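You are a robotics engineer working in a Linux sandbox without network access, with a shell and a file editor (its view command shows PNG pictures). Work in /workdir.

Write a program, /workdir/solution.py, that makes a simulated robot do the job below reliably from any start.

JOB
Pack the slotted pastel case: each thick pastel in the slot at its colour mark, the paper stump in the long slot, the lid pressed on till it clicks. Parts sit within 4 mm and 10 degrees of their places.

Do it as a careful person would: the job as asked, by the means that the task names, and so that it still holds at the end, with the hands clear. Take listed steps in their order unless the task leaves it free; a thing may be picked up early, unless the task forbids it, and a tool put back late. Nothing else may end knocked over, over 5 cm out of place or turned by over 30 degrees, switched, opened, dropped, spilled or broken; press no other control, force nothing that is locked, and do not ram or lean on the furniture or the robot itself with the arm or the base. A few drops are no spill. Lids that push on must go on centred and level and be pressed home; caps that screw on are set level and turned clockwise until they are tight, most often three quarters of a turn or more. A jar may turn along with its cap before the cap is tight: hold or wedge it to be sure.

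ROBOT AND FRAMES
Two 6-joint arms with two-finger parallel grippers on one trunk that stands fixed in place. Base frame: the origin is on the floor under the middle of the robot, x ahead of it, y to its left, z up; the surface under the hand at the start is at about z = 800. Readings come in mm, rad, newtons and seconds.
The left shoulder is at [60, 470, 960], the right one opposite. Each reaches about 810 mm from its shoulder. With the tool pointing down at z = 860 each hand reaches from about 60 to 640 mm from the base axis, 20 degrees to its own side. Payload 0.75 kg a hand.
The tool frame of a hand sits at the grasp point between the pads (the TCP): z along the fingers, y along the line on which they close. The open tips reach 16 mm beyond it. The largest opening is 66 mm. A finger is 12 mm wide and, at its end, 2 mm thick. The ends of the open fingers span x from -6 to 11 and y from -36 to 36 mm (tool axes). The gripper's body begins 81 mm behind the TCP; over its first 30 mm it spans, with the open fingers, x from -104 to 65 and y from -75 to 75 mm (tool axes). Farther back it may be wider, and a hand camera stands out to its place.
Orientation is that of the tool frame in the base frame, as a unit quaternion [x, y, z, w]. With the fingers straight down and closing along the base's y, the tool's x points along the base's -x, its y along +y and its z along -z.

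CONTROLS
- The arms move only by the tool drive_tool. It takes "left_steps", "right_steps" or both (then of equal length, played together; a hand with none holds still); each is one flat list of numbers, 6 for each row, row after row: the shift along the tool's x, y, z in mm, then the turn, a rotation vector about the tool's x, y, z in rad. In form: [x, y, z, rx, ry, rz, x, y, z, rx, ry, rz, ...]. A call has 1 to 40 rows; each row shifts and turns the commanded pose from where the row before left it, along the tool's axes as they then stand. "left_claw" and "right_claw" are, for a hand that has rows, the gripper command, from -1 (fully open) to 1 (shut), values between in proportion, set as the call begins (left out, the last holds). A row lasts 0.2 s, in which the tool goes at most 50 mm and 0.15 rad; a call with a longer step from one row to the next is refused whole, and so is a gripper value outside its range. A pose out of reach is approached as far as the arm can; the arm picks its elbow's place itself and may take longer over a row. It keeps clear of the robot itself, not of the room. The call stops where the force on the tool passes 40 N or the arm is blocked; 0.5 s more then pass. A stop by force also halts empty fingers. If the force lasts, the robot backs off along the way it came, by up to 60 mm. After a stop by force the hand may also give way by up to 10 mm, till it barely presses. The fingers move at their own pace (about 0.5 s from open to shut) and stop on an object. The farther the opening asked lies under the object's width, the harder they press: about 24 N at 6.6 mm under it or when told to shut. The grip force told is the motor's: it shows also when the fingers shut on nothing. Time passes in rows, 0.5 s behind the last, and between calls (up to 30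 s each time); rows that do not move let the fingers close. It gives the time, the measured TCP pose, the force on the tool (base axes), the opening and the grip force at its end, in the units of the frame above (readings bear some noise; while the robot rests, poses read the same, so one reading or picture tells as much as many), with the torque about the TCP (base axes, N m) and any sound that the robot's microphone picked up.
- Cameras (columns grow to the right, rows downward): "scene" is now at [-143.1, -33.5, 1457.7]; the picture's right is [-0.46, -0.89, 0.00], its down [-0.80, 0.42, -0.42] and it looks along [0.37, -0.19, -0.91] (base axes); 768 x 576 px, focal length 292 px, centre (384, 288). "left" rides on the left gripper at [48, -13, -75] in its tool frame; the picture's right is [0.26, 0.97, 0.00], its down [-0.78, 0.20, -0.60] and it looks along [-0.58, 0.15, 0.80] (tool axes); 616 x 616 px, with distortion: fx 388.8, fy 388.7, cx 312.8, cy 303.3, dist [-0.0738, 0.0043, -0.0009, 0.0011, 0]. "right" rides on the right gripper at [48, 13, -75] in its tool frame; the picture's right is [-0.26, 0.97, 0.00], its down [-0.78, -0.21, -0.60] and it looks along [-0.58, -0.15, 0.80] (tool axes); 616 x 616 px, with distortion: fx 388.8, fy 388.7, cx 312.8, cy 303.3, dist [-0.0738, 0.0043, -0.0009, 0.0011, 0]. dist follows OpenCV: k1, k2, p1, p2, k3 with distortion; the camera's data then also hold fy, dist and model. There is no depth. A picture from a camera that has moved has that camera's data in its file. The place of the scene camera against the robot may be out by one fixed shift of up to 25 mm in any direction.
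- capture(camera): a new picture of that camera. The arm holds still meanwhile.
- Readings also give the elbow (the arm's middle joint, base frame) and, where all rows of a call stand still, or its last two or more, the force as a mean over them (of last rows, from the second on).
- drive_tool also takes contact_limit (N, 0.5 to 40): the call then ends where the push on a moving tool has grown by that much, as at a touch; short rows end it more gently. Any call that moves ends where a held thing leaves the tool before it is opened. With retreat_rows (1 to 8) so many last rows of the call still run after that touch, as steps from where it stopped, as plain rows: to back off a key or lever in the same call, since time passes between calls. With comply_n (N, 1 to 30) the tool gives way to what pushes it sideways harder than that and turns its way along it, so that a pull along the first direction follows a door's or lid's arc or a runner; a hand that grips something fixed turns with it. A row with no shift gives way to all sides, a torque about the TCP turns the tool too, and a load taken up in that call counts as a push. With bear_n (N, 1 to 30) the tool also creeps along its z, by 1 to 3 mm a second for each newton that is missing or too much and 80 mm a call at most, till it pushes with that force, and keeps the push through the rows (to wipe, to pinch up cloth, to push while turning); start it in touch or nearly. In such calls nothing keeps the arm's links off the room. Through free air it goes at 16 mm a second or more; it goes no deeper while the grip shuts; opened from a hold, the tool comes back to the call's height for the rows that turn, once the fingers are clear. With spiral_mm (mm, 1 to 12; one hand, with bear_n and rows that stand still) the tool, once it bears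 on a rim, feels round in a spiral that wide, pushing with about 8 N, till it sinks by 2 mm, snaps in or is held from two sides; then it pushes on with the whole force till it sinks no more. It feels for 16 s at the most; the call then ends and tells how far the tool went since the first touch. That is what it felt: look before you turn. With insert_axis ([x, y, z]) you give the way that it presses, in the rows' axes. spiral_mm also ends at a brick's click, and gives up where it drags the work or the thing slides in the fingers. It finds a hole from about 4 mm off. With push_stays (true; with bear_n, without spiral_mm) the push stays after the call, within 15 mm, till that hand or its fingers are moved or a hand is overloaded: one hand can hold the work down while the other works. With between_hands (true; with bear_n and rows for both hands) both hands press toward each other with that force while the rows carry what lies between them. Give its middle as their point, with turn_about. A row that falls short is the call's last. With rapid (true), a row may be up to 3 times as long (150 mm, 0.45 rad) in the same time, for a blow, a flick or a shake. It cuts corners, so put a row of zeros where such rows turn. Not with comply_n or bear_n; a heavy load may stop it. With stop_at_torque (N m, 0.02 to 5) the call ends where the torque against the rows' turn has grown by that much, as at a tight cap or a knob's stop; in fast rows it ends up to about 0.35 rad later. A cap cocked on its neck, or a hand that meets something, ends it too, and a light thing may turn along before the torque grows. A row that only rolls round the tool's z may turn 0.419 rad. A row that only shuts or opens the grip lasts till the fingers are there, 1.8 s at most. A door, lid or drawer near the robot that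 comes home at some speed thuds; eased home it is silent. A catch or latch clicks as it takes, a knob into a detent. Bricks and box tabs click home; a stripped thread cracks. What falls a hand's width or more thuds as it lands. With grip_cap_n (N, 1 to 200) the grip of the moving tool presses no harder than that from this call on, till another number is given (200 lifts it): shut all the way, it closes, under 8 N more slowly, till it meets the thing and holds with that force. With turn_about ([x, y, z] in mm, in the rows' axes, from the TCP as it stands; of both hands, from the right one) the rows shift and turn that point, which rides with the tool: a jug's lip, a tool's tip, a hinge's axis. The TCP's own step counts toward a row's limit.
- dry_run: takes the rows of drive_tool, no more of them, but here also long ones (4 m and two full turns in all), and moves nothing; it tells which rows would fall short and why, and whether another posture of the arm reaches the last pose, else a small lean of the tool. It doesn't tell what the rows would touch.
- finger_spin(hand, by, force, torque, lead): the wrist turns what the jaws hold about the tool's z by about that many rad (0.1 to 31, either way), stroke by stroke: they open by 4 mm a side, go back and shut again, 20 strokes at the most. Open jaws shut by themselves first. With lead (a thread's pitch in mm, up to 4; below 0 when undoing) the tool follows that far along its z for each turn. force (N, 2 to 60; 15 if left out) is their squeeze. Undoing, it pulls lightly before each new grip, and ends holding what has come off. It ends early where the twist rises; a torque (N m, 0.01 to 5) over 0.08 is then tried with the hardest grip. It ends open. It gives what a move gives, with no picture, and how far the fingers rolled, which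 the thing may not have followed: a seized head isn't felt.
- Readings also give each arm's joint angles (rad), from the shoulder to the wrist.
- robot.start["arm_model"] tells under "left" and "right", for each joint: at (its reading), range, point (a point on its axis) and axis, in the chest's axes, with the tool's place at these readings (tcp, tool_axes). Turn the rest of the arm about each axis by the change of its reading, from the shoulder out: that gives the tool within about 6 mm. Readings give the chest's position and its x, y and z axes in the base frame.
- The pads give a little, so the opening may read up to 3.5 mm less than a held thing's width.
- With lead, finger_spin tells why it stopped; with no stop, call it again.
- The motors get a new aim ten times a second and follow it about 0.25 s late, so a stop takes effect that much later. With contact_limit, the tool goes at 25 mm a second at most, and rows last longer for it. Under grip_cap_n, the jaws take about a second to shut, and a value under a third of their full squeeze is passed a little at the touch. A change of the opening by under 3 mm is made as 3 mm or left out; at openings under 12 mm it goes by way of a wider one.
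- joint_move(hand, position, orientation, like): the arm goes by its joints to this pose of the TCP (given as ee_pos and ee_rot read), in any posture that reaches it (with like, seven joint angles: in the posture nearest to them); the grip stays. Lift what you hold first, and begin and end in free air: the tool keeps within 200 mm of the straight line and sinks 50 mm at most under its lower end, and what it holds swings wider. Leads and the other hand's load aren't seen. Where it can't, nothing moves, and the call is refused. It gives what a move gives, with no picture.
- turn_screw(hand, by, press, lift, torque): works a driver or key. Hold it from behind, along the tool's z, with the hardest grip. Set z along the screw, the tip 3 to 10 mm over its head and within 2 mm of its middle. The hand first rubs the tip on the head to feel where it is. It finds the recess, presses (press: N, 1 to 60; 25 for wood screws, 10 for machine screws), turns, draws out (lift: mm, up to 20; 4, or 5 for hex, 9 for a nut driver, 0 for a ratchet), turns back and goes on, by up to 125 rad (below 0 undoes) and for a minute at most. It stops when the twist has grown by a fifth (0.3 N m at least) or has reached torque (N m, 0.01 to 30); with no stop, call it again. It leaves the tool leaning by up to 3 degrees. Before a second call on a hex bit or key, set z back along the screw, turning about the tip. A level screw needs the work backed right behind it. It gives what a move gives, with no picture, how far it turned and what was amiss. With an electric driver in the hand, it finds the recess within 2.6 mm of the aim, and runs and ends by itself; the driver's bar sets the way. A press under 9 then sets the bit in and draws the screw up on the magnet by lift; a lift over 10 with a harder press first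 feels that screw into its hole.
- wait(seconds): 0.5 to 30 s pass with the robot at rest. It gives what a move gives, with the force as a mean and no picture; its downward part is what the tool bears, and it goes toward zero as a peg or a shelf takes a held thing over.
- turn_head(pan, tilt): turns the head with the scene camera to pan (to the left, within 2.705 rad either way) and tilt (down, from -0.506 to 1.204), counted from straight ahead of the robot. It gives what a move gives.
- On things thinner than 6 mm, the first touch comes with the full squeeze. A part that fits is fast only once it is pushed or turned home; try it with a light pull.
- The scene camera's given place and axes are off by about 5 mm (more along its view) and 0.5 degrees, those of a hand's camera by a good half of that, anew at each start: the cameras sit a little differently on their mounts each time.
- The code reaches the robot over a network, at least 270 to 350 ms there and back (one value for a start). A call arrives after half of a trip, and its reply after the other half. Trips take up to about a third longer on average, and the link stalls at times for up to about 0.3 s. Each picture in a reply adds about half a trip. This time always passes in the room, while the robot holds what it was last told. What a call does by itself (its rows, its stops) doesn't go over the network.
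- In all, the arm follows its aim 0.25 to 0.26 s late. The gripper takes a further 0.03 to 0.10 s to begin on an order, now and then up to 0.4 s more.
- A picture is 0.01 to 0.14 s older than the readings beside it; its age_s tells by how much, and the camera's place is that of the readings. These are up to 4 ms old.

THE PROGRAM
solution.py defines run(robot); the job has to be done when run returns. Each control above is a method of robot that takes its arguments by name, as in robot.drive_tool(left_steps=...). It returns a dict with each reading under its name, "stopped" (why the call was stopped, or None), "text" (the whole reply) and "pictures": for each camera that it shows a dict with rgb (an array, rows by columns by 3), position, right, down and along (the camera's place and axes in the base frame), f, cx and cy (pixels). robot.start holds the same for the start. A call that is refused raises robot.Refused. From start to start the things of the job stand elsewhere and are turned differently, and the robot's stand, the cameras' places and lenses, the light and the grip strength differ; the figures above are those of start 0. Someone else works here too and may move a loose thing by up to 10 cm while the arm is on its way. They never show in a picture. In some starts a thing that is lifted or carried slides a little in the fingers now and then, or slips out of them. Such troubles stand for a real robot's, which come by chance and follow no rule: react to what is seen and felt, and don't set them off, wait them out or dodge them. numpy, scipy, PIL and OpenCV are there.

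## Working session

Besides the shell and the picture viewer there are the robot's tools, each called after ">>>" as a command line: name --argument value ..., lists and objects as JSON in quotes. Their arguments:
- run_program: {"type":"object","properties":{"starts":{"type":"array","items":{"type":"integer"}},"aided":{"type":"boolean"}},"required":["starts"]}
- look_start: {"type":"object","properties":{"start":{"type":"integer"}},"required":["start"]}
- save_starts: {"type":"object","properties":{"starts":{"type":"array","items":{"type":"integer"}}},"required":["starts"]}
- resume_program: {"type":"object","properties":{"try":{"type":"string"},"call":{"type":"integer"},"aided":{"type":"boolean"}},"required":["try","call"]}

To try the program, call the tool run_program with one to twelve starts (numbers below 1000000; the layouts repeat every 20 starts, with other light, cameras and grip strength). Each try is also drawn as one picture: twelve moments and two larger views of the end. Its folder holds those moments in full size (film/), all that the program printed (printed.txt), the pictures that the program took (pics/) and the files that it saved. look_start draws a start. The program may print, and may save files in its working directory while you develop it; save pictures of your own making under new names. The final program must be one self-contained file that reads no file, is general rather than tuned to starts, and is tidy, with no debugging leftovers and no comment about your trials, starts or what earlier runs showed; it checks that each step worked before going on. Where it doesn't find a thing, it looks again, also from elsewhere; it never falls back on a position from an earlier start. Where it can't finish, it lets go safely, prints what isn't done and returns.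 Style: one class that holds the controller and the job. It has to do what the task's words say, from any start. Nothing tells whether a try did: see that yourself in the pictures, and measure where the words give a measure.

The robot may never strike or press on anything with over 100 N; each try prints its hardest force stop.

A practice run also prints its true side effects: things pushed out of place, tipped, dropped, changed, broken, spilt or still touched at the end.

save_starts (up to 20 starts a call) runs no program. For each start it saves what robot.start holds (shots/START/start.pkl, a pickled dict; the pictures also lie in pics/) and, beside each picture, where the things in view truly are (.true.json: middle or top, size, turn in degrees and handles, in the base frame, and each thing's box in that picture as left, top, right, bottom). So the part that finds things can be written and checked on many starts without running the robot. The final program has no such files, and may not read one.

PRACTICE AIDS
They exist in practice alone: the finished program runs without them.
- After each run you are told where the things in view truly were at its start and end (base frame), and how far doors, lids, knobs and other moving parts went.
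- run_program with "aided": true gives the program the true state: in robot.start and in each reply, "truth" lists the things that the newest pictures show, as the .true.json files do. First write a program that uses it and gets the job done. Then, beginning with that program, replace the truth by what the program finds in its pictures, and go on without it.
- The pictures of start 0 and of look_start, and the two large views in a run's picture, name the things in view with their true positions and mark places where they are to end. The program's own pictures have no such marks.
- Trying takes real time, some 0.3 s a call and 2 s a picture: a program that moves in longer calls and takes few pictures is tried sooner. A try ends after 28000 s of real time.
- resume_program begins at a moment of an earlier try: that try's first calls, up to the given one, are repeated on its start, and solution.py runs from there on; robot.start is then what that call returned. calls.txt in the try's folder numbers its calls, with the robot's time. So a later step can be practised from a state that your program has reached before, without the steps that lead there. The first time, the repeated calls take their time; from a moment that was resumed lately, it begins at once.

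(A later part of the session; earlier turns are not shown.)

```bash
cd /workdir && cat src/c_control.py
```

```text
# ---------------------------------------------------------------- the controller and the job

class PastelPacker:
    """Drives both arms, keeps track of what the cameras have seen, and packs the case."""

    def __init__(self, robot):
        self.robot = robot
        self.reading = dict(robot.start)
        self.arms = {hand: self.describe_arm(hand) for hand in HANDS}
        self.state = np.zeros(34)
        self.state[STATE["table"]] = TABLE_Z
        self.spread = np.diag(np.square(ARM_SPREAD * 2 + [20, 20, 0.2] * 3 + [2.0]))
        self.rods = []             # the pastels and the stump, as far as they have been found
        self.doubts = []           # where a rod has not shown from close by; if found there again, it is tried
        self.misses = []           # where the fingers have shut on nothing
        self.centrings = 0
        self.heard = ""
        self.lid_closed = False
        self.fallen_lid = None     # where the lid has slipped out of the fingers
        self.far_limit = np.inf    # beyond this x stand tall things

    # ------------------------------------------------------------ the arms' geometry

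    def describe_arm(self, hand):
        start, model = self.robot.start, self.robot.start["arm_model"][hand]
        chest = pose(np.array(start["chest axes"]).T, start["chest position"])
        tool = chest @ pose(Rotation.from_matrix(np.array(model["tool_axes"]).T).as_matrix(), model["tcp"])
        points = apply(chest, np.array(model["point"])[JOINTS])
        return SimpleNamespace(
            at=np.array(model["at"])[JOINTS], limits=np.array(model["range"])[JOINTS], points=points, tool=tool,
            axes=unit(np.array(model["axis"])[JOINTS] @ chest[:3, :3].T), wrist=apply(invert(tool), points[4]),
            mount=invert(self.read_pose(hand)) @ camera_pose(start["pictures"][hand]),
            command=self.read_pose(hand), way=np.zeros(6), bias=np.zeros(6), grip=None, load=None)

    def read_pose(self, hand):
        return pose(Rotation.from_quat(self.reading[hand + "_ee_rot"]).as_matrix(), self.reading[hand + "_ee_pos"])

    def forward(self, hand, joints, slopes=False):
        """The tool's pose at these joint angles, and its Jacobian if asked for."""
        arm, frame, columns = self.arms[hand], np.eye(4), []
        for point, axis, angle in zip(arm.points, arm.axes, joints - arm.at):
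            if slopes:
                columns.append((apply(frame, point), frame[:3, :3] @ axis))
            rotation = turn(axis * angle)
            frame = frame @ pose(rotation, point - rotation @ point)
        frame = frame @ arm.tool
        if not slopes:
            return frame
        points, axes = np.array(columns).transpose(1, 0, 2)
        return frame, np.c_[np.cross(axes, frame[:3, 3] - points), axes].T

    def inverse(self, hand, goal, joints):
        """Joint angles near the given ones that put the tool at a pose, or as near as they can."""
        joints, scale = np.array(joints, float), np.array([1, 1, 1, 200, 200, 200])
        for _ in range(30):
            frame, slopes = self.forward(hand, joints, slopes=True)
            error, slopes = pose_error(goal, frame) * scale, slopes * scale[:, None]
            if abs(error).max() < 0.02:
                break
            step = np.linalg.solve(slopes.T @ slopes + 20 * np.eye(6), slopes.T @ error)
            joints += step * min(1, 0.4 / abs(step).max())
            joints[2] = max(joints[2], 0.4)
        return joints

    def joints(self, hand, read=None):
        """The motors' angles, worked out from the read pose, which is told more finely than they are."""
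        told = np.array(self.reading[hand + "_joint angles"])[JOINTS]
        return self.inverse(hand, self.read_pose(hand) if read is None else read, told)

    def offsets(self, hand):
        return self.state[STATE[hand]][:6]

    def tool(self, hand):
        """Where the tool truly is."""
        return self.forward(hand, self.joints(hand) + self.offsets(hand))

    def mount(self, hand, errors=None):
        """The camera's true pose in the tool frame."""
        return self.arms[hand].mount @ twist((self.state[STATE[hand]] if errors is None else errors)[6:12])

    def stretch(self, hand, tool):
        arm = self.arms[hand]
        return np.linalg.norm(apply(tool, arm.wrist) - arm.points[1])

    def frame(self, name):
        x, y, yaw = self.state[STATE[name]]
        return pose(turn(yaw * Z), [x, y, self.table])

    @property
    def table(self):
        return self.state[STATE["table"]][0]

    def opening(self, hand):
        return self.reading[hand + "_width"]

    # ------------------------------------------------------------ moving

    def drive(self, hand, commands, opening=None, **options):
        """Send the hand through commanded poses; returns why it was stopped, if it was."""
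        arm, chain = self.arms[hand], [self.arms[hand].command]
        for command in commands:
            start, error = chain[-1], pose_error(command, chain[-1])
            count = int(1 + max(np.linalg.norm(error[:3]) / 48, np.linalg.norm(error[3:]) / 0.145))
            chain += [advanced(start, error * (k + 1) / count) for k in range(count)]
        if opening is not None:
            options[hand + "_claw"] = claw(opening)
        for first in range(0, len(chain) - 1, 40):
            rows = chain[first:first + 41]
            options[hand + "_steps"] = [float(v) for a, b in zip(rows, rows[1:]) for v in untwist(invert(a) @ b)]
            try:
                reply = self.robot.drive_tool(**options)
            except self.robot.Refused as refusal:
                raise Setback(f"a move of the {hand} arm was refused: {refusal}") from refusal
            self.reading.update(reply)
            self.heard += str(reply.get("heard", ""))
            arm.command = rows[-1]
            if self.reading["stopped"]:
                arm.command, arm.way = self.read_pose(hand), np.zeros(6)
                return self.reading["stopped"]
        return None

    def route(self, hand, goals, speed):
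        """Motor angles, row by row, along straight lines through true poses, easing in and out."""
        joints = self.joints(hand) + self.offsets(hand)
        here, rows = self.forward(hand, joints), [joints]
        for goal in goals:
            error = pose_error(goal, here)
            count = int(np.ceil(max(np.linalg.norm(error[:3]) / speed, np.linalg.norm(error[3:]) / 0.09, 0.1)))
            for part in np.arange(1, count + 1) / count:
                part -= 0.3 * np.sin(2 * np.pi * part) / (2 * np.pi)
                rows.append(self.inverse(hand, advanced(here, part * error), rows[-1]))
            here = goal
        return np.array(rows) - self.offsets(hand)

    def slack(self, hand):
        """How far each joint's command stands from its reading, apart from the lead against friction."""
        arm, joints = self.arms[hand], self.joints(hand)
        return self.inverse(hand, arm.command, joints) - joints - arm.way * FRICTION

    def move(self, hand, *goals, speed=28.0, **options):
        """Move through true poses, each joint's command leading by its friction."""
        arm, rows, slack = self.arms[hand], self.route(hand, goals, speed), self.slack(hand)
        commands, gone = [], 0.0
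        for before, row in zip(rows, rows[1:]):
            arm.way = np.clip(arm.way + (row - before) / 0.0012, -1, 1)
            gone = min(1.0, gone + abs(row - before).max() / 0.3)
            commands.append(self.forward(hand, row + slack + gone ** 2 * (arm.bias - slack) + arm.way * FRICTION))
        stopped = self.drive(hand, commands + commands[-1:] * 2, **options)
        if stopped:
            raise Setback(f"the {hand} arm was stopped: {stopped}")
        if gone > 0.9:
            arm.bias += 0.25 * np.clip(self.slack(hand) - arm.bias, -0.02, 0.02)

    def settle(self, hand, goal, within=0.7, tries=6):
        """Creep up on a true pose; returns the distance left."""
        for attempt in range(tries + 1):
            error = pose_error(goal, self.tool(hand))
            distance = np.linalg.norm(error[:3] * [1, 1, 0.7])
            if attempt == tries or (distance < within and np.linalg.norm(error[3:]) < 0.02):
                return distance
            self.move(hand, goal)

    def set_fingers(self, hand, opening, **options):
        """Open or shut the fingers on the spot, and wait till they are there or have stopped on something."""
        for attempt in range(4):
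            before = self.opening(hand)
            self.drive(hand, [self.arms[hand].command] * 2, opening, **options)
            if abs(self.opening(hand) - opening) < 2 or (attempt and abs(self.opening(hand) - before) < 1.5):
                return

    # ------------------------------------------------------------ looking and calibrating

    def look(self, hand, *names, whole=False):
        """Take a picture with a hand's camera and fit the named things to it; one that shows whole is searched for."""
        picture = self.robot.capture(camera=hand)["pictures"][hand]
        view = make_view(picture, None, hand)
        view.joints = self.joints(hand, camera_pose(picture) @ invert(self.arms[hand].mount))
        view.opening, view.fits, view.missing = self.opening(hand), {}, []
        self.spread[STATE[hand], STATE[hand]] += np.square(ARM_DRIFT)
        self.place_camera(view)
        self.hide_hand(view)
        self.hide_other_hand(view)
        view.free, view.near_free = view.clear.copy(), cv2.dilate(view.clear, np.ones((25, 25)))
        self.place_loads()
        hide_rods(view, self.rods)
        for name in names:
            self.track(view, name, whole)
        return view

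    def place_loads(self):
        for hand, arm in self.arms.items():
            if arm.load:
                tool, rod = self.tool(hand), arm.load
                rod.centre, rod.axis, rod.support = apply(tool, arm.grip.centre), tool[:3, :3] @ arm.grip.axis, None

    def place_camera(self, view, play=np.zeros(6)):
        view.tool = self.forward(view.hand, view.joints + self.offsets(view.hand)) @ twist(play)
        view.camera = view.tool @ self.mount(view.hand)

    def hide_hand(self, view):
        local = invert(self.mount(view.hand))
        for side in (-1, 1):
            hide(view, apply(local, finger_points(side, view.opening, (0, 20, 40, 60))))
            hide(view, apply(local, carriage_points(side, view.opening)))

    def hide_other_hand(self, view):
        other = OTHER[view.hand]
        for side in (-1, 1):
            points = apply(invert(view.camera) @ self.tool(other), finger_points(side, self.opening(other), (0, 70)))
            if points[:, 2].min() > 20:
                hide(view, points, 3)

    def absorb(self, index, value, spread):
        """Take a new estimate of some unknowns into the filter."""
        block = np.ix_(index, index)
        gain = self.spread[:, index] @ np.linalg.inv(self.spread[block])
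        self.state += gain @ (value - self.state[index])
        self.spread += gain @ (spread - self.spread[block]) @ gain.T
        self.spread = (self.spread + self.spread.T) / 2

    def fit_thing(self, view, name, place=None, doubt=(0.2, 0.2, 0.001), start=None):
        """Fit a thing to a view, either at its known place or afresh near a given one."""
        index = np.r_[STATE[view.hand], STATE[name], STATE["table"]]
        prior, spread = np.r_[self.state[index], np.zeros(6)], np.diag(np.r_[np.zeros(16), np.square(PLAY)])
        spread[:16, :16] = self.spread[np.ix_(index, index)]
        if place is not None:
            prior[12:15], spread[12:15], spread[:, 12:15] = place, 0, 0
        spread[12:15, 12:15] += np.diag(np.square(doubt))

        def camera_of(value):
            thing = pose(turn(value[14] * Z), [value[12], value[13], value[15]])
            tool = self.forward(view.hand, view.joints + value[:6]) @ twist(value[16:])
            return invert(thing) @ tool @ self.mount(view.hand, value)

        reaches = (10, 6, 4, 3) if doubt[0] < 1 else (24, 16, 10, 6, 4, 3)
        fit = fit_edges(view, EDGES[name], camera_of, prior, spread, reaches, start)
        fit.index, fit.prior_spread, fit.afresh = index, spread[:16, :16], place is not None
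        fit.good = fit.count >= max(20, 0.6 * fit.shown) and fit.share > 0.3 and fit.surprise < 40
        return fit

    def accept(self, view, name, fit):
        if fit.afresh:
            self.spread[STATE[name]], self.spread[:, STATE[name]] = 0, 0
        self.spread[np.ix_(fit.index, fit.index)] = fit.prior_spread
        self.absorb(fit.index, fit.value[:16], fit.spread[:16, :16])
        self.place_camera(view, fit.value[16:])
        view.fits[name] = fit
        for rod in self.rods:
            if rod.support:
                frame = self.frame(rod.support)
                rod.centre, rod.axis = apply(frame, rod.local_centre), frame[:3, :3] @ rod.local_axis

    def track(self, view, name, whole):
        """Fit a thing where it was, else where a nudge may have left it, else wherever it shows."""
        fit = self.fit_thing(view, name)
        if not fit.good and fit.shown >= 25:
            fit = self.fit_thing(view, name, doubt=(3, 3, 0.025))
            fit.good &= fit.count > min(0.85 * fit.shown, 70)
            found = self.search(view, name) if whole and not fit.good else None
            if found:
                unmoved = self.fit_thing(view, name, start=found.value)
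                fit = unmoved if unmoved.good and unmoved.count > 0.9 * found.count else found
            if not fit.good:
                view.missing.append(name)
        if fit.good:
            self.accept(view, name, fit)

    def search(self, view, name):
        """Find a thing anywhere near its last place.  All three have much the same outline, as has a sheet of paper."""
        def right(fit):
            if name == "case":
                return label_runs_right(view, fit.camera)
            off_case = np.linalg.norm(fit.value[12:14] - self.frame("case")[:2, 3]) > 130
            return off_case and (name == "lid" or fit.sides == 4)

        fits = [self.fit_thing(view, name, place[1:], (8, 8, 0.08))
                for place in match_plan(view, name, self.frame(name)[:3, 3], (120, 120))]
        fits = [fit for fit in fits if fit.good and fit.corner and fit.count >= 70
                and (fit.share > 0.6 or fit.count > 0.88 * fit.shown) and right(fit)]
        return max(fits, key=lambda fit: fit.count ** 2 / fit.shown, default=None)

    def fit_fingers(self, view):
        """Find the camera's place on the hand from the outline of the open fingers."""
        index, everywhere = STATE[view.hand], np.ones_like(view.clear)
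        prior, spread = self.state[index], self.spread[np.ix_(index, index)]
        starts = [prior + np.pad(shift, (6, 3)) for shift in product((-4, 0, 4), (-4, 0, 4), (-8, 0, 8))]
        fits = [fit_edges(view, finger_edges, lambda value: self.mount(view.hand, value), prior, spread,
                          (14, 8, 4, 2), start, everywhere, 0) for start in starts]
        fit = max(fits, key=lambda fit: fit.count)
        if fit.count < 52 or fit.surprise > 25:
            return False
        self.absorb(index, fit.value, fit.spread)
        return True

    def viewpoint(self, hand, target, distance, pitch=-0.35, yaw=0.0, roll=0.0, ahead=-0.22):
        """A tool pose whose camera sees a point above the fingers; it leans outward as the reach demands."""
        arm, mount = self.arms[hand], self.mount(hand)
        outward = unit((target - arm.points[1]) * [1, 1, 0])
        for lean in np.arange(0, 1.2, 0.05):
            axes = turn(lean * np.cross(outward, Z)) @ grip_axes(turn(yaw * Z) @ X, pitch, roll)
            tool = pose(axes, target - axes @ apply(mount, distance * unit(np.array([0, ahead, 1]))))
            if self.stretch(hand, tool) < EASY_STRETCH - 7:
                break
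        return tool

    def parking(self, hand):
        return pose(FINGERS_DOWN, [320, 330 * SIDE[hand], self.table + 160])

    def travel(self, hand, goal, height=70.0, **options):
        """Go to a pose by a way that keeps the tool at least so high over the table."""
        floor, here = self.table + height, self.tool(hand)
        error = pose_error(goal, here)
        near = np.linalg.norm(error[:2]) < 25 and np.linalg.norm(error[3:]) < 0.5
        rise, drop = ([] if near or end[2, 3] > floor - 5 else [shifted(end, (floor - end[2, 3]) * Z)]
                      for end in (here, goal))
        if np.linalg.norm(error[3:]) > 2.2:
            rise.append(pose(FINGERS_DOWN, np.maximum((here + goal)[:3, 3] / 2, [-999, -999, floor])))
        self.move(hand, *rise, *drop, goal, **options)

    def park(self, hand):
        if np.linalg.norm((self.parking(hand) - self.tool(hand))[:3, 3]) > 20:
            self.travel(hand, self.parking(hand), height=80)

    def overview(self, name):
        """Rough places of a thing: those that the scene camera suggests, then a grid over where it may be."""
        for hand in HANDS:
            self.travel(hand, shifted(self.parking(hand), OUT_OF_VIEW), height=80)
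        picture = self.robot.capture(camera="scene")["pictures"]["scene"]
        middle, half = REACH[name]
        seen = match_plan(make_view(picture, camera_pose(picture)), name, np.r_[middle, self.table], half)
        grid = np.add(middle, list(product((-50, 70), (0, 140, -140))))
        return [place[1:] for place in seen] + [(x, y, np.pi / 2) for x, y in grid]

    def hover_over(self, hand, name, distance=290, pitch=-0.3, yaw=0.0):
        """Go to where the camera sees all of a thing; empty fingers open out of the way."""
        goal = self.viewpoint(hand, self.frame(name)[:3, 3], distance, pitch, yaw)
        self.travel(hand, goal, opening=None if self.arms[hand].grip else FULL_OPENING)

    def locate(self, hand, name):
        """Find a thing with a hand's camera, from several sides, led by the scene camera."""
        for place in self.overview(name):
            self.state[STATE[name]] = place
            for side in ((290, -0.3, 0.0), (330, -0.1, 0.3), (270, -0.4, -0.3)):
                self.hover_over(hand, name, *side)
                view = self.look(hand)
                fit = self.search(view, name)
                if fit and fit.sides >= 3:
                    return self.accept(view, name, fit)
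        raise Setback(f"the {name} was not found")

    def confirm(self, hand, name):
        """Make sure where a thing is, by a look at the whole of it."""
        self.park(OTHER[hand])
        self.hover_over(hand, name, 260, -0.2)
        fit = self.look(hand, name, whole=True).fits.get(name)
        if not (fit and fit.corner):
            self.locate(hand, name)

    def calibrate_camera(self, hand, backdrop):
        """Find the camera's place on the hand.  In the lightest of several pictures only the fingers stay dark."""
        lightest = 0
        for x, y, _ in self.overview(backdrop):
            for shift in ((-50, -55), (10, -55), (10, 55), (-50, 55)):
                target = np.r_[np.add((x, y), shift), self.table + 10]
                self.travel(hand, self.viewpoint(hand, target, 200, pitch=-0.1, ahead=-0.17), opening=FULL_OPENING)
                picture = self.look(hand).picture
                lightest = np.maximum(lightest, picture["rgb"])
            if self.fit_fingers(make_view(dict(picture, rgb=lightest), None, hand)):
                return
        raise Setback(f"the {hand} fingers were not seen clearly")

    def calibrate_arm(self, hand, name, poses):
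        """Learn an arm's errors by looking at a known thing from several sides."""
        for distance, pitch, yaw, roll in poses:
            middle = self.frame(name)[:3, 3]
            self.travel(hand, self.viewpoint(hand, middle, distance, pitch, yaw * SIDE[hand], roll * SIDE[hand]))
            self.look(hand, name, whole=True)

    def prepare(self):
        """Find the case, the lid and the board, and calibrate both arms on them."""
        sides = ((230, 0.15, 0.4, 0.0), (220, -0.3, -0.3, -0.3), (200, 0.0, 0.0, -0.7))
        self.calibrate_camera("right", "lid")
        self.locate("right", "case")
        self.calibrate_arm("right", "case", sides)
        self.locate("right", "lid")
        self.calibrate_camera("left", "board")
        self.locate("left", "board")
        self.calibrate_arm("left", "board", sides[:2])
        self.calibrate_arm("left", "case", ((240, -0.1, -0.3, -0.3), (200, 0.0, 0.0, -0.7)))
        self.far_limit = self.frame("board")[0, 3] + 240
```

```bash
cd /workdir && cat src/c_stock.py src/e_job.py
```

```text
    # ------------------------------------------------------------ finding the rods

    def over(self, name, points, half, middle=0.0, margin=0.0):
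        """Which points lie over a rectangle on a thing."""
        local = apply(invert(self.frame(name)), points)
        return (abs(local[..., 0] - middle) < half[0] + margin) & (abs(local[..., 1]) < half[1] + margin)

    def lay(self, rod, centre, axis):
        """Note where a rod lies and on what, so that it follows when that is found to have moved.

        The height of one that lies in a groove or wholly on the table is known better than it is seen.
        """
        ends = centre + np.outer((-1, 0, 1), rod.half * axis)
        under = {name: self.over(name, ends, BOARD_HALF if name == "board" else CASE_HALF) for name in EDGES}
        in_groove = under["board"][1] and abs(axis @ self.frame("board")[:3, 1]) > 0.985
        if in_groove or not np.any(list(under.values())):
            centre, axis = np.r_[centre[:2], self.table + (GROOVE_Z if in_groove else RADIUS)], unit(axis * [1, 1, 0])
        rod.centre, rod.axis, rod.support = centre, axis, next((name for name in under if under[name][1]), None)
        if rod.support:
            local = invert(self.frame(rod.support))
            rod.local_centre, rod.local_axis = apply(local, centre), local[:3, :3] @ axis

    def berth(self, place, half=PASTEL_HALF):
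        """A rod as it would lie in a slot or groove."""
        frame = self.frame(place[0])
        return SimpleNamespace(centre=apply(frame, place[1]), axis=frame[:3, 1], half=half)

    def vacant(self, place, rod):
        berth = self.berth(place, rod.half)
        return all(rod_distance(berth, other) > 2 * RADIUS + 2 for other in self.rods if other is not rod)

    def tone(self, views, rod):
        """A rod's colour against the board or the foam near it, which share its light; None if no rod shows."""
        points = np.vstack([apply(self.frame("board"), BOARD_SAMPLES), apply(self.frame("case"), FOAM_SAMPLES)])
        known = np.repeat([(0, 0, 0), FOAM_TONE], [len(BOARD_SAMPLES), len(FOAM_SAMPLES)], 0)
        order, found, weights = np.argsort(np.linalg.norm(points - rod.centre, axis=1)), [], []
        for view in views:
            pixels, face = project(view.picture, apply(invert(view.camera), points))[None], rod_tone(view, rod)
            nearest = order[sample(view.clear, pixels)[0, order] > 0.99][:120]
            if face and len(nearest) > 20:
                ground = sample(view.tones, pixels)[0, nearest]
                light = ground - known[nearest]
                lightness, hues = light[:, 0].mean(), np.average(light[:, 1:], 0, unburnt(ground))
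                found.append(face[0] - np.r_[lightness, hues, lightness])
                weights.append(face[1])
        tone = np.average(found, 0, weights) if found else None
        return None if found and self.over("case", rod.centre, CASE_HALF) and like_foam(tone) else tone

    def gaze(self, hand, target, distance, yaw=0.0, roll=0.0):
        self.travel(hand, self.viewpoint(hand, target, distance, -0.1, yaw, roll, ahead=-0.35), opening=FULL_OPENING)
        return self.look(hand, "board", "case")

    def spots_near(self, middle, step, with_case):
        """Where the middle of a rod may be that lies near a point."""
        spots = np.array(list(product(range(-165, 166, step), range(-215, 216, step), [0]))) + middle * [1, 1, 0]
        on_case = self.over("case", spots, CASE_HALF, margin=3)
        levels = [GROOVE_Z * self.over("board", spots, BOARD_HALF), (FOAM_Z + 6) * on_case,
                  (LID_Z + RADIUS) * self.over("lid", spots, CASE_HALF)]
        return (spots + np.outer(self.table + np.maximum(np.max(levels, 0), RADIUS), Z))[with_case | ~on_case]

    def fit_lying(self, views, half, centre, axis, count=400):
        """The rod that lies near a guess; on the case it may be at any height and slant."""
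        height = (2.0 if self.over("case", centre, CASE_HALF) else 0.75) * min(len(views), 2)
        return fit_rod(sights_of(views), half, centre, axis, (3, 2, height, 2.4 / half, 0.7 * height / half), count)

    def judge(self, views, rod):
        """Note the colour of something seen, and what its place says against its being one of the rods."""
        x, _, z = apply(invert(self.frame("case")), rod.centre)
        over_slot = abs((x + 18) % 36 - 18) < 4.5
        sunk = self.over("case", rod.centre, CASE_INNER) and z < (SEAT_Z if over_slot else FOAM_Z + RADIUS) - 4
        rod.tone = None if sunk else self.tone(views, rod)
        rod.stray = max(rod.centre[0] - max(self.frame(name)[0, 3] for name in ("board", "case")) - 125, 0)
        rod.misses = sum(np.linalg.norm(rod.centre - spot) < 10 for spot in self.misses)

    def pick_out(self, views, middle, with_case, names):
        """Everything in some views that looks like one of the named rods."""
        seen = []
        for half, step, count in ((PASTEL_HALF, 3, 50), (STUMP_HALF, 4, 8)):
            if half in map(half_length, names):
                guesses = scan_rods(sights_of(views), half, self.spots_near(middle, step, with_case), count)
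                seen += [self.fit_lying(views, half, *guess, 150) for guess in guesses]
        for view in views:
            hide_rods(view, [rod for rod in seen if rod.likeness > SURE])
        for rod in seen:
            self.judge(views, rod)
        return seen

    def survey(self, hand, middle, yaw):
        """Views of the table round a point."""
        self.park(OTHER[hand])
        stations = ((-75, -100), (25, -100), (110, -100), (110, 80), (25, 80), (-75, 80))
        return [self.gaze(hand, middle + [x, y * SIDE[hand], 10], 250, yaw) for x, y in stations]

    def close_views(self, hand, point):
        self.park(OTHER[hand])
        return [self.gaze(hand, point, 160, yaw, roll) for yaw, roll in ((-0.3, 0.4), (0.0, 0.0), (0.3, -0.4))]

    def examine(self, rod):
        """Take a closer look at something that may be a rod."""
        views = self.close_views("left" if rod.centre[1] > -40 else "right", rod.centre)
        vars(rod).update(vars(self.fit_lying(views, rod.half, rod.centre, rod.axis)), examined=True)
        self.judge(views, rod)

    def overhang(self, views, name):
        """How far a rod shows beyond the play that its slot leaves it; None if it does not show there at all.

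        One that has not dropped in rides with an end on the wall or the label.
        """
        berth, fits = self.berth(SLOTS[name], half_length(name)), []
        for along in (0, -6, 6):
            rise, doubt = along * (0.4 if name == STUMP else 0.8), 0.5 + abs(along) / 6
            centre, axis = berth.centre + along * berth.axis + abs(rise) * Z, unit(berth.axis + rise / berth.half * Z)
            fits.append(fit_rod(sights_of(views), berth.half, centre, axis,
                                (2, 1.5, doubt, 1 / berth.half, doubt / berth.half), 300))
        rod = max(fits, key=lambda fit: fit.likeness + 0.005 * (fit is fits[0]))
        rod.tone, frame = self.tone(views, rod), frame_along(berth.axis)
        if merit(rod, name) < -2:
            return None
        (along, across, _), slant = (rod.centre - berth.centre) @ frame, rod.half * rod.axis @ frame[:, 1]
        return max(abs(along) - (STUMP_PLAY if name == STUMP else PASTEL_PLAY), abs(across) - PASTEL_PLAY,
                   abs(slant) - PASTEL_PLAY)

    def check_slot(self, hand, views, name, expected):
        """Whether the named rod lies in its slot; in doubt, or against expectation, by some closer looks."""
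        overhang = self.overhang(views, name)
        if expected if overhang is None else not expected or overhang > 0.3:
            overhang = self.overhang(self.close_views(hand, self.berth(SLOTS[name]).centre), name)
        return overhang is not None and overhang < 1.5

    def note_packed(self, name):
        rod = self.berth(SLOTS[name], half_length(name))
        rod.name, rod.packed = name, True
        self.lay(rod, rod.centre, rod.axis)
        self.rods = [other for other in self.rods if other.name != name] + [rod]
        return rod

    def packed(self):
        return [rod.name for rod in self.rods if rod.packed]

    def row_views(self, yaw):
        """Views from above the near row of slots, then the far one."""
        case = facing_left(self.frame("case"))
        stations = [(x, SLOT_Y - 10) for x in (-105, -35, 35, 105)] + [(x, -SLOT_Y - 15) for x in (90, 0, -90)]
        return [self.gaze("right", apply(case, (x, y, SEAT_Z)), 175, yaw) for x, y in stations]

    def inspect(self, yaw=0.0):
        """Keep as known only the rods that are seen in the slots; those that lie in each other's are not packed."""
        self.confirm("right", "case")
        views = self.row_views(yaw)
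        names = [name for name in NAMES if self.check_slot("right", views, name, name in self.packed())]
        self.rods = []
        for name in names:
            rod = self.note_packed(name)
            rod.tone, rod.offset = self.tone(views, rod), slot_offset(views, rod)
        for rod, name in zip(sort_pale(self.rods, loyalty=0.025), names):
            rod.packed = rod.name == name

    def take_stock(self, yaw):
        """Find all the rods anew: those in the case, then the rest, searching ever more widely."""
        if self.rods:
            self.inspect(yaw)
        settled, seen, names = self.rods, [], [name for name in NAMES if all(rod.name != name for rod in self.rods)]
        areas = (("left", "board", 0), ("right", "case", 0), ("left", "board", 150), ("right", "lid", 0))
        for hand, name, aside in areas:
            if not names:
                return
            self.confirm(hand, name)
            middle = self.frame(name)[:3, 3] + aside * Y
            seen += self.pick_out(self.survey(hand, middle, yaw), middle, name == "case", names)
            for _ in range(8):
                chosen = name_rods(seen, names, settled)
                doubtful = [rod for rod in chosen if not rod.examined and not convincing(rod)]
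                if not doubtful:
                    break
                self.examine(doubtful[0])
            self.rods = settled + chosen
            for rod in chosen:
                self.lay(rod, rod.centre, rod.axis)
            if len(chosen) == len(names) and all(map(convincing, chosen)):
                return

    # ------------------------------------------------------------ the lid

    def lid_place(self, name, lift=0.0, shift=0.0):
        """The lid's frame, with x toward the left, where it lies free or on the case, or off from there."""
        frame = self.frame(name)
        return facing_left(frame) @ pose(np.eye(3), [shift, 0, lift + LID_SEAT_Z * (name == "case")])

    def lid_grip(self, *places):
        """The most upright grip on the handle with which the arm reaches the lid in all these frames."""
        for pitch in np.radians((0, 10, 20, 28, 35, 42)):
            grip = make_grip(0, pitch, 7)
            tools = [shifted(tool_on_lid(grip, lid), lift * Z) for lid in places for lift in (-5, 40)]
            if max(self.stretch(LID_HAND, tool) for tool in tools) < EASY_STRETCH:
                return grip
        raise Setback("the lid or the case is out of reach")

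    def take_lid(self):
        """Look at the case and the lid as the hand will stand to them, and take the lid."""
        hand = LID_HAND
        self.confirm(hand, "lid")
        grip = self.lid_grip(self.lid_place("lid"), self.lid_place("case"))
        for name, back in (("case", 110), ("lid", 110), ("lid", 35), ("lid", 25)):
            self.travel(hand, backed(tool_on_lid(grip, self.lid_place(name)), back), opening=FULL_OPENING)
            if name not in self.look(hand, name, whole=back > 100).fits and back != 25:
                raise Setback(f"the {name} is not where it was")
        self.lift_lid(grip, self.lid_place("lid"))

    def lift_lid(self, grip, lid):
        """Shut the fingers on the handle of the lid that lies in this frame, and raise it clear of the case."""
        hand, tool = LID_HAND, tool_on_lid(grip, lid)
        self.reach(hand, tool, opening=34)
        self.set_fingers(hand, 0, grip_cap_n=200)
        if not self.holding(hand):
            raise Setback("the fingers missed the lid's handle")
        local = invert(self.tool(hand)) @ lid
        self.arms[hand].grip = SimpleNamespace(centre=apply(local, LID_GRIP_Z * Z) * [1, 0, 1],
                                               axis=unit(local[:3, 0] * [1, 0, 1]))
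        self.move(hand, shifted(tool, (LID_SEAT_Z + LID_LIFT) * Z), speed=10)
        self.measure_lid()

    def fetch_lid(self):
        """Find a lid that has slipped; if it has come down on the case, lay it back in its place."""
        hand = LID_HAND
        for pitch, yaw in ((-0.2, 0.0), (-0.1, 0.4), (-0.35, -0.4)):
            self.travel(hand, self.viewpoint(hand, self.fallen_lid, 300, pitch, yaw), height=100, opening=FULL_OPENING)
            lid = fit_fallen_lid(self.look(hand), self.fallen_lid)
            if lid is not None:
                break
        else:
            self.fallen_lid = None
            raise Setback("the lid that slipped was not found")
        if lid[2, 3] < self.table + 5:
            self.state[STATE["lid"]] = *lid[:2, 3], heading(lid[:, 0])
        else:
            grip = self.lid_grip(lid, self.lid_place("lid"))
            self.travel(hand, backed(tool_on_lid(grip, lid), 40), height=100)
            self.lift_lid(grip, lid)
            self.set_down(hand)
        self.fallen_lid = None

    def held_lid(self):
        """The lid's frame within the tool's."""
        grip = self.arms[LID_HAND].grip
        axes = FINGERS_DOWN @ frame_along(FINGERS_DOWN @ grip.axis)
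        return pose(axes, grip.centre - LID_GRIP_Z * axes[:, 2])

    def measure_lid(self):
        """See how the lid sits in the fingers."""
        hand = LID_HAND
        if not self.holding(hand):
            raise Setback("the lid slipped out of the fingers")
        rods, self.rods = self.rods, []
        view, self.rods = self.look(hand), rods
        lid = fit_held_lid(view, self.mount(hand), self.held_lid())
        if lid is None:
            raise Setback("the lid does not show as it should in the fingers")
        self.arms[hand].grip = SimpleNamespace(centre=apply(lid, LID_GRIP_Z * Z), axis=lid[:3, 0])

    def case_under_lid(self):
        """Whether the free hand's camera finds the case under the lid that is held over it."""
        hand, target = OTHER[LID_HAND], self.lid_place("case", 2, 70)[:3, 3]
        corners = list(product((-CASE_HALF[0], CASE_HALF[0]), (-CASE_HALF[1], CASE_HALF[1]), (0, LID_Z)))
        for pitch, roll in ((0.3, -0.65), (0.45, -0.4)):
            self.travel(hand, self.viewpoint(hand, target, 270, pitch, 0, roll, ahead=-0.3), opening=FULL_OPENING)
            view = self.look(hand)
            hide(view, apply(invert(view.camera) @ self.tool(LID_HAND) @ self.held_lid(), corners))
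            fit = self.fit_thing(view, "case")
            if fit.good and fit.corner:
                return True
        return False

    def lid_over(self, *place):
        return tool_on_lid(self.arms[LID_HAND].grip, self.lid_place(*place))

    def press_lid(self, shift):
        """Lower the lid level on the case and push it down, harder and harder, till it is heard to click."""
        hand, arm = LID_HAND, self.arms[LID_HAND]
        self.heard = ""
        self.move(hand, self.lid_over("case", -2, shift), speed=3)
        for _ in range(14):
            deeper = [shifted(arm.command, -depth * Z) for depth in (1.5, 3, 4.5, 4.5, 4.5)]
            if "snap" in self.heard or self.drive(hand, deeper):
                break
        return "snap" in self.heard

    def close_lid(self):
        """Put the lid on; where it does not click, lift it and try a little farther along the case."""
        hand = LID_HAND
        self.take_lid()
        for shift in (0.0, 1.5, -1.5):
            self.move(hand, self.lid_over("case", LID_LIFT), speed=18)
            self.measure_lid()
            self.settle(hand, self.lid_over("case", LID_LIFT), within=1.5)
            if not self.case_under_lid():
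                raise Setback("the case is not under the lid")
            self.move(hand, self.lid_over("case", 9, shift), speed=4)
            self.measure_lid()
            self.settle(hand, self.lid_over("case", 9, shift), within=0.5)
            if self.press_lid(shift):
                self.lid_closed, self.arms[hand].grip = True, None
                self.move(hand, self.tool(hand))
                return self.let_go(hand, 40)
        raise Setback("the lid did not click")

    # ------------------------------------------------------------ the job

    def pack_rods(self):
        """Take each loose rod to its slot, the stump last; one that blocks a slot makes way first."""
        while len(self.packed()) < len(self.rods):
            loose = sorted((rod for rod in self.rods if not rod.packed),
                           key=lambda rod: (rod.support != "case", NAMES.index(rod.name)))
            ready = [rod for rod in loose if self.vacant(SLOTS[rod.name], rod)]
            if ready:
                self.transfer(ready[0], SLOTS[ready[0].name])
            elif self.free_grooves(loose[0]):
                self.transfer(loose[0], self.free_grooves(loose[0])[0])
            else:
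                raise Setback(f"there is no room to put the {title(loose[0].name)} aside")

    def centre_rods(self):
        """Once all are in, bring those that lie at an end of their slots to the middle, and look again."""
        while self.centrings < CENTRINGS and len(self.packed()) == len(NAMES):
            astray = [rod for rod in self.rods if abs(rod.offset) > OFF_CENTRE]
            if not astray:
                return
            self.centrings += 1
            for rod in astray:
                self.slide(rod)
            self.inspect()

    def set_down(self, hand):
        """Lay down what a hand holds: the lid where it came from, a rod in a groove or slot within reach."""
        arm = self.arms[hand]
        if arm.load is None:
            self.travel(hand, self.lid_over("lid", 10), height=LID_GRIP_Z + LID_SEAT_Z + LID_LIFT, speed=15)
            self.move(hand, self.lid_over("lid", 0.5), speed=4)
            return self.let_go(hand, 40)
        own = [SLOTS[arm.load.name]] if self.vacant(SLOTS[arm.load.name], arm.load) else []
        for place in own + self.free_grooves(arm.load):
            if self.placing(hand, arm.load, arm.grip, place):
                return self.put(hand, place)
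        self.lower_and_open(hand)

    def lower_and_open(self, hand):
        tool = self.tool(hand)
        below = apply(tool, self.arms[hand].grip.centre)
        height = self.heights(below[None], self.arms[hand].load, 25)[0] + (12 if self.arms[hand].load else LID_GRIP_Z)
        self.move(hand, shifted(tool, (height - below[2]) * Z), speed=8)
        self.let_go(hand, 30)

    def recover(self):
        """After a setback: draw the empty hands back, lay down what is still held, and clear the view."""
        for hand in sorted(HANDS, key=lambda hand: self.arms[hand].grip is not None and self.holding(hand)):
            arm = self.arms[hand]
            try:
                if arm.grip and self.holding(hand):
                    self.move(hand, shifted(self.tool(hand), 15 * Z), speed=8)
                    self.set_down(hand)
            except Setback as trouble:
                print(f"While laying down what was held, {trouble}.")
            try:
                if arm.grip and not arm.load and not self.holding(hand):
                    self.fallen_lid = np.r_[self.tool(hand)[:2, 3], self.table + LID_Z]
                elif arm.grip and self.holding(hand):
                    self.lower_and_open(hand)
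                if self.tool(hand)[2, 3] < self.table + 120:
                    self.let_go(hand, max(26, self.opening(hand)))
                arm.grip = arm.load = None
                self.park(hand)
            except Setback as trouble:
                print(f"While drawing back, {trouble}.")

    def attempt(self, number):
        if not np.isfinite(self.far_limit):
            self.prepare()
        if self.fallen_lid is not None:
            self.fetch_lid()
        self.take_stock(yaw=(0.0, 0.35, -0.35)[number % 3])
        if len(self.packed()) < len(self.rods):
            self.pack_rods()
            self.inspect()
        self.centre_rods()
        if len(self.packed()) < len(NAMES):
            raise Setback("not everything is in its slot")
        self.close_lid()

    def do_job(self):
        for number in range(ATTEMPTS):
            try:
                if not self.lid_closed:
                    self.attempt(number)
                for hand in HANDS:
                    self.park(hand)
                break
            except (Setback, np.linalg.LinAlgError, cv2.error) as trouble:
                print(f"Setback: {trouble}.")
                self.recover()
        missing = [title(name) for name in NAMES if name not in self.packed()]
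        print("The case is packed and shut." if self.lid_closed else
              f"Not done: the lid is not on; not in their slots: {', '.join(missing) or 'none'}.")
```

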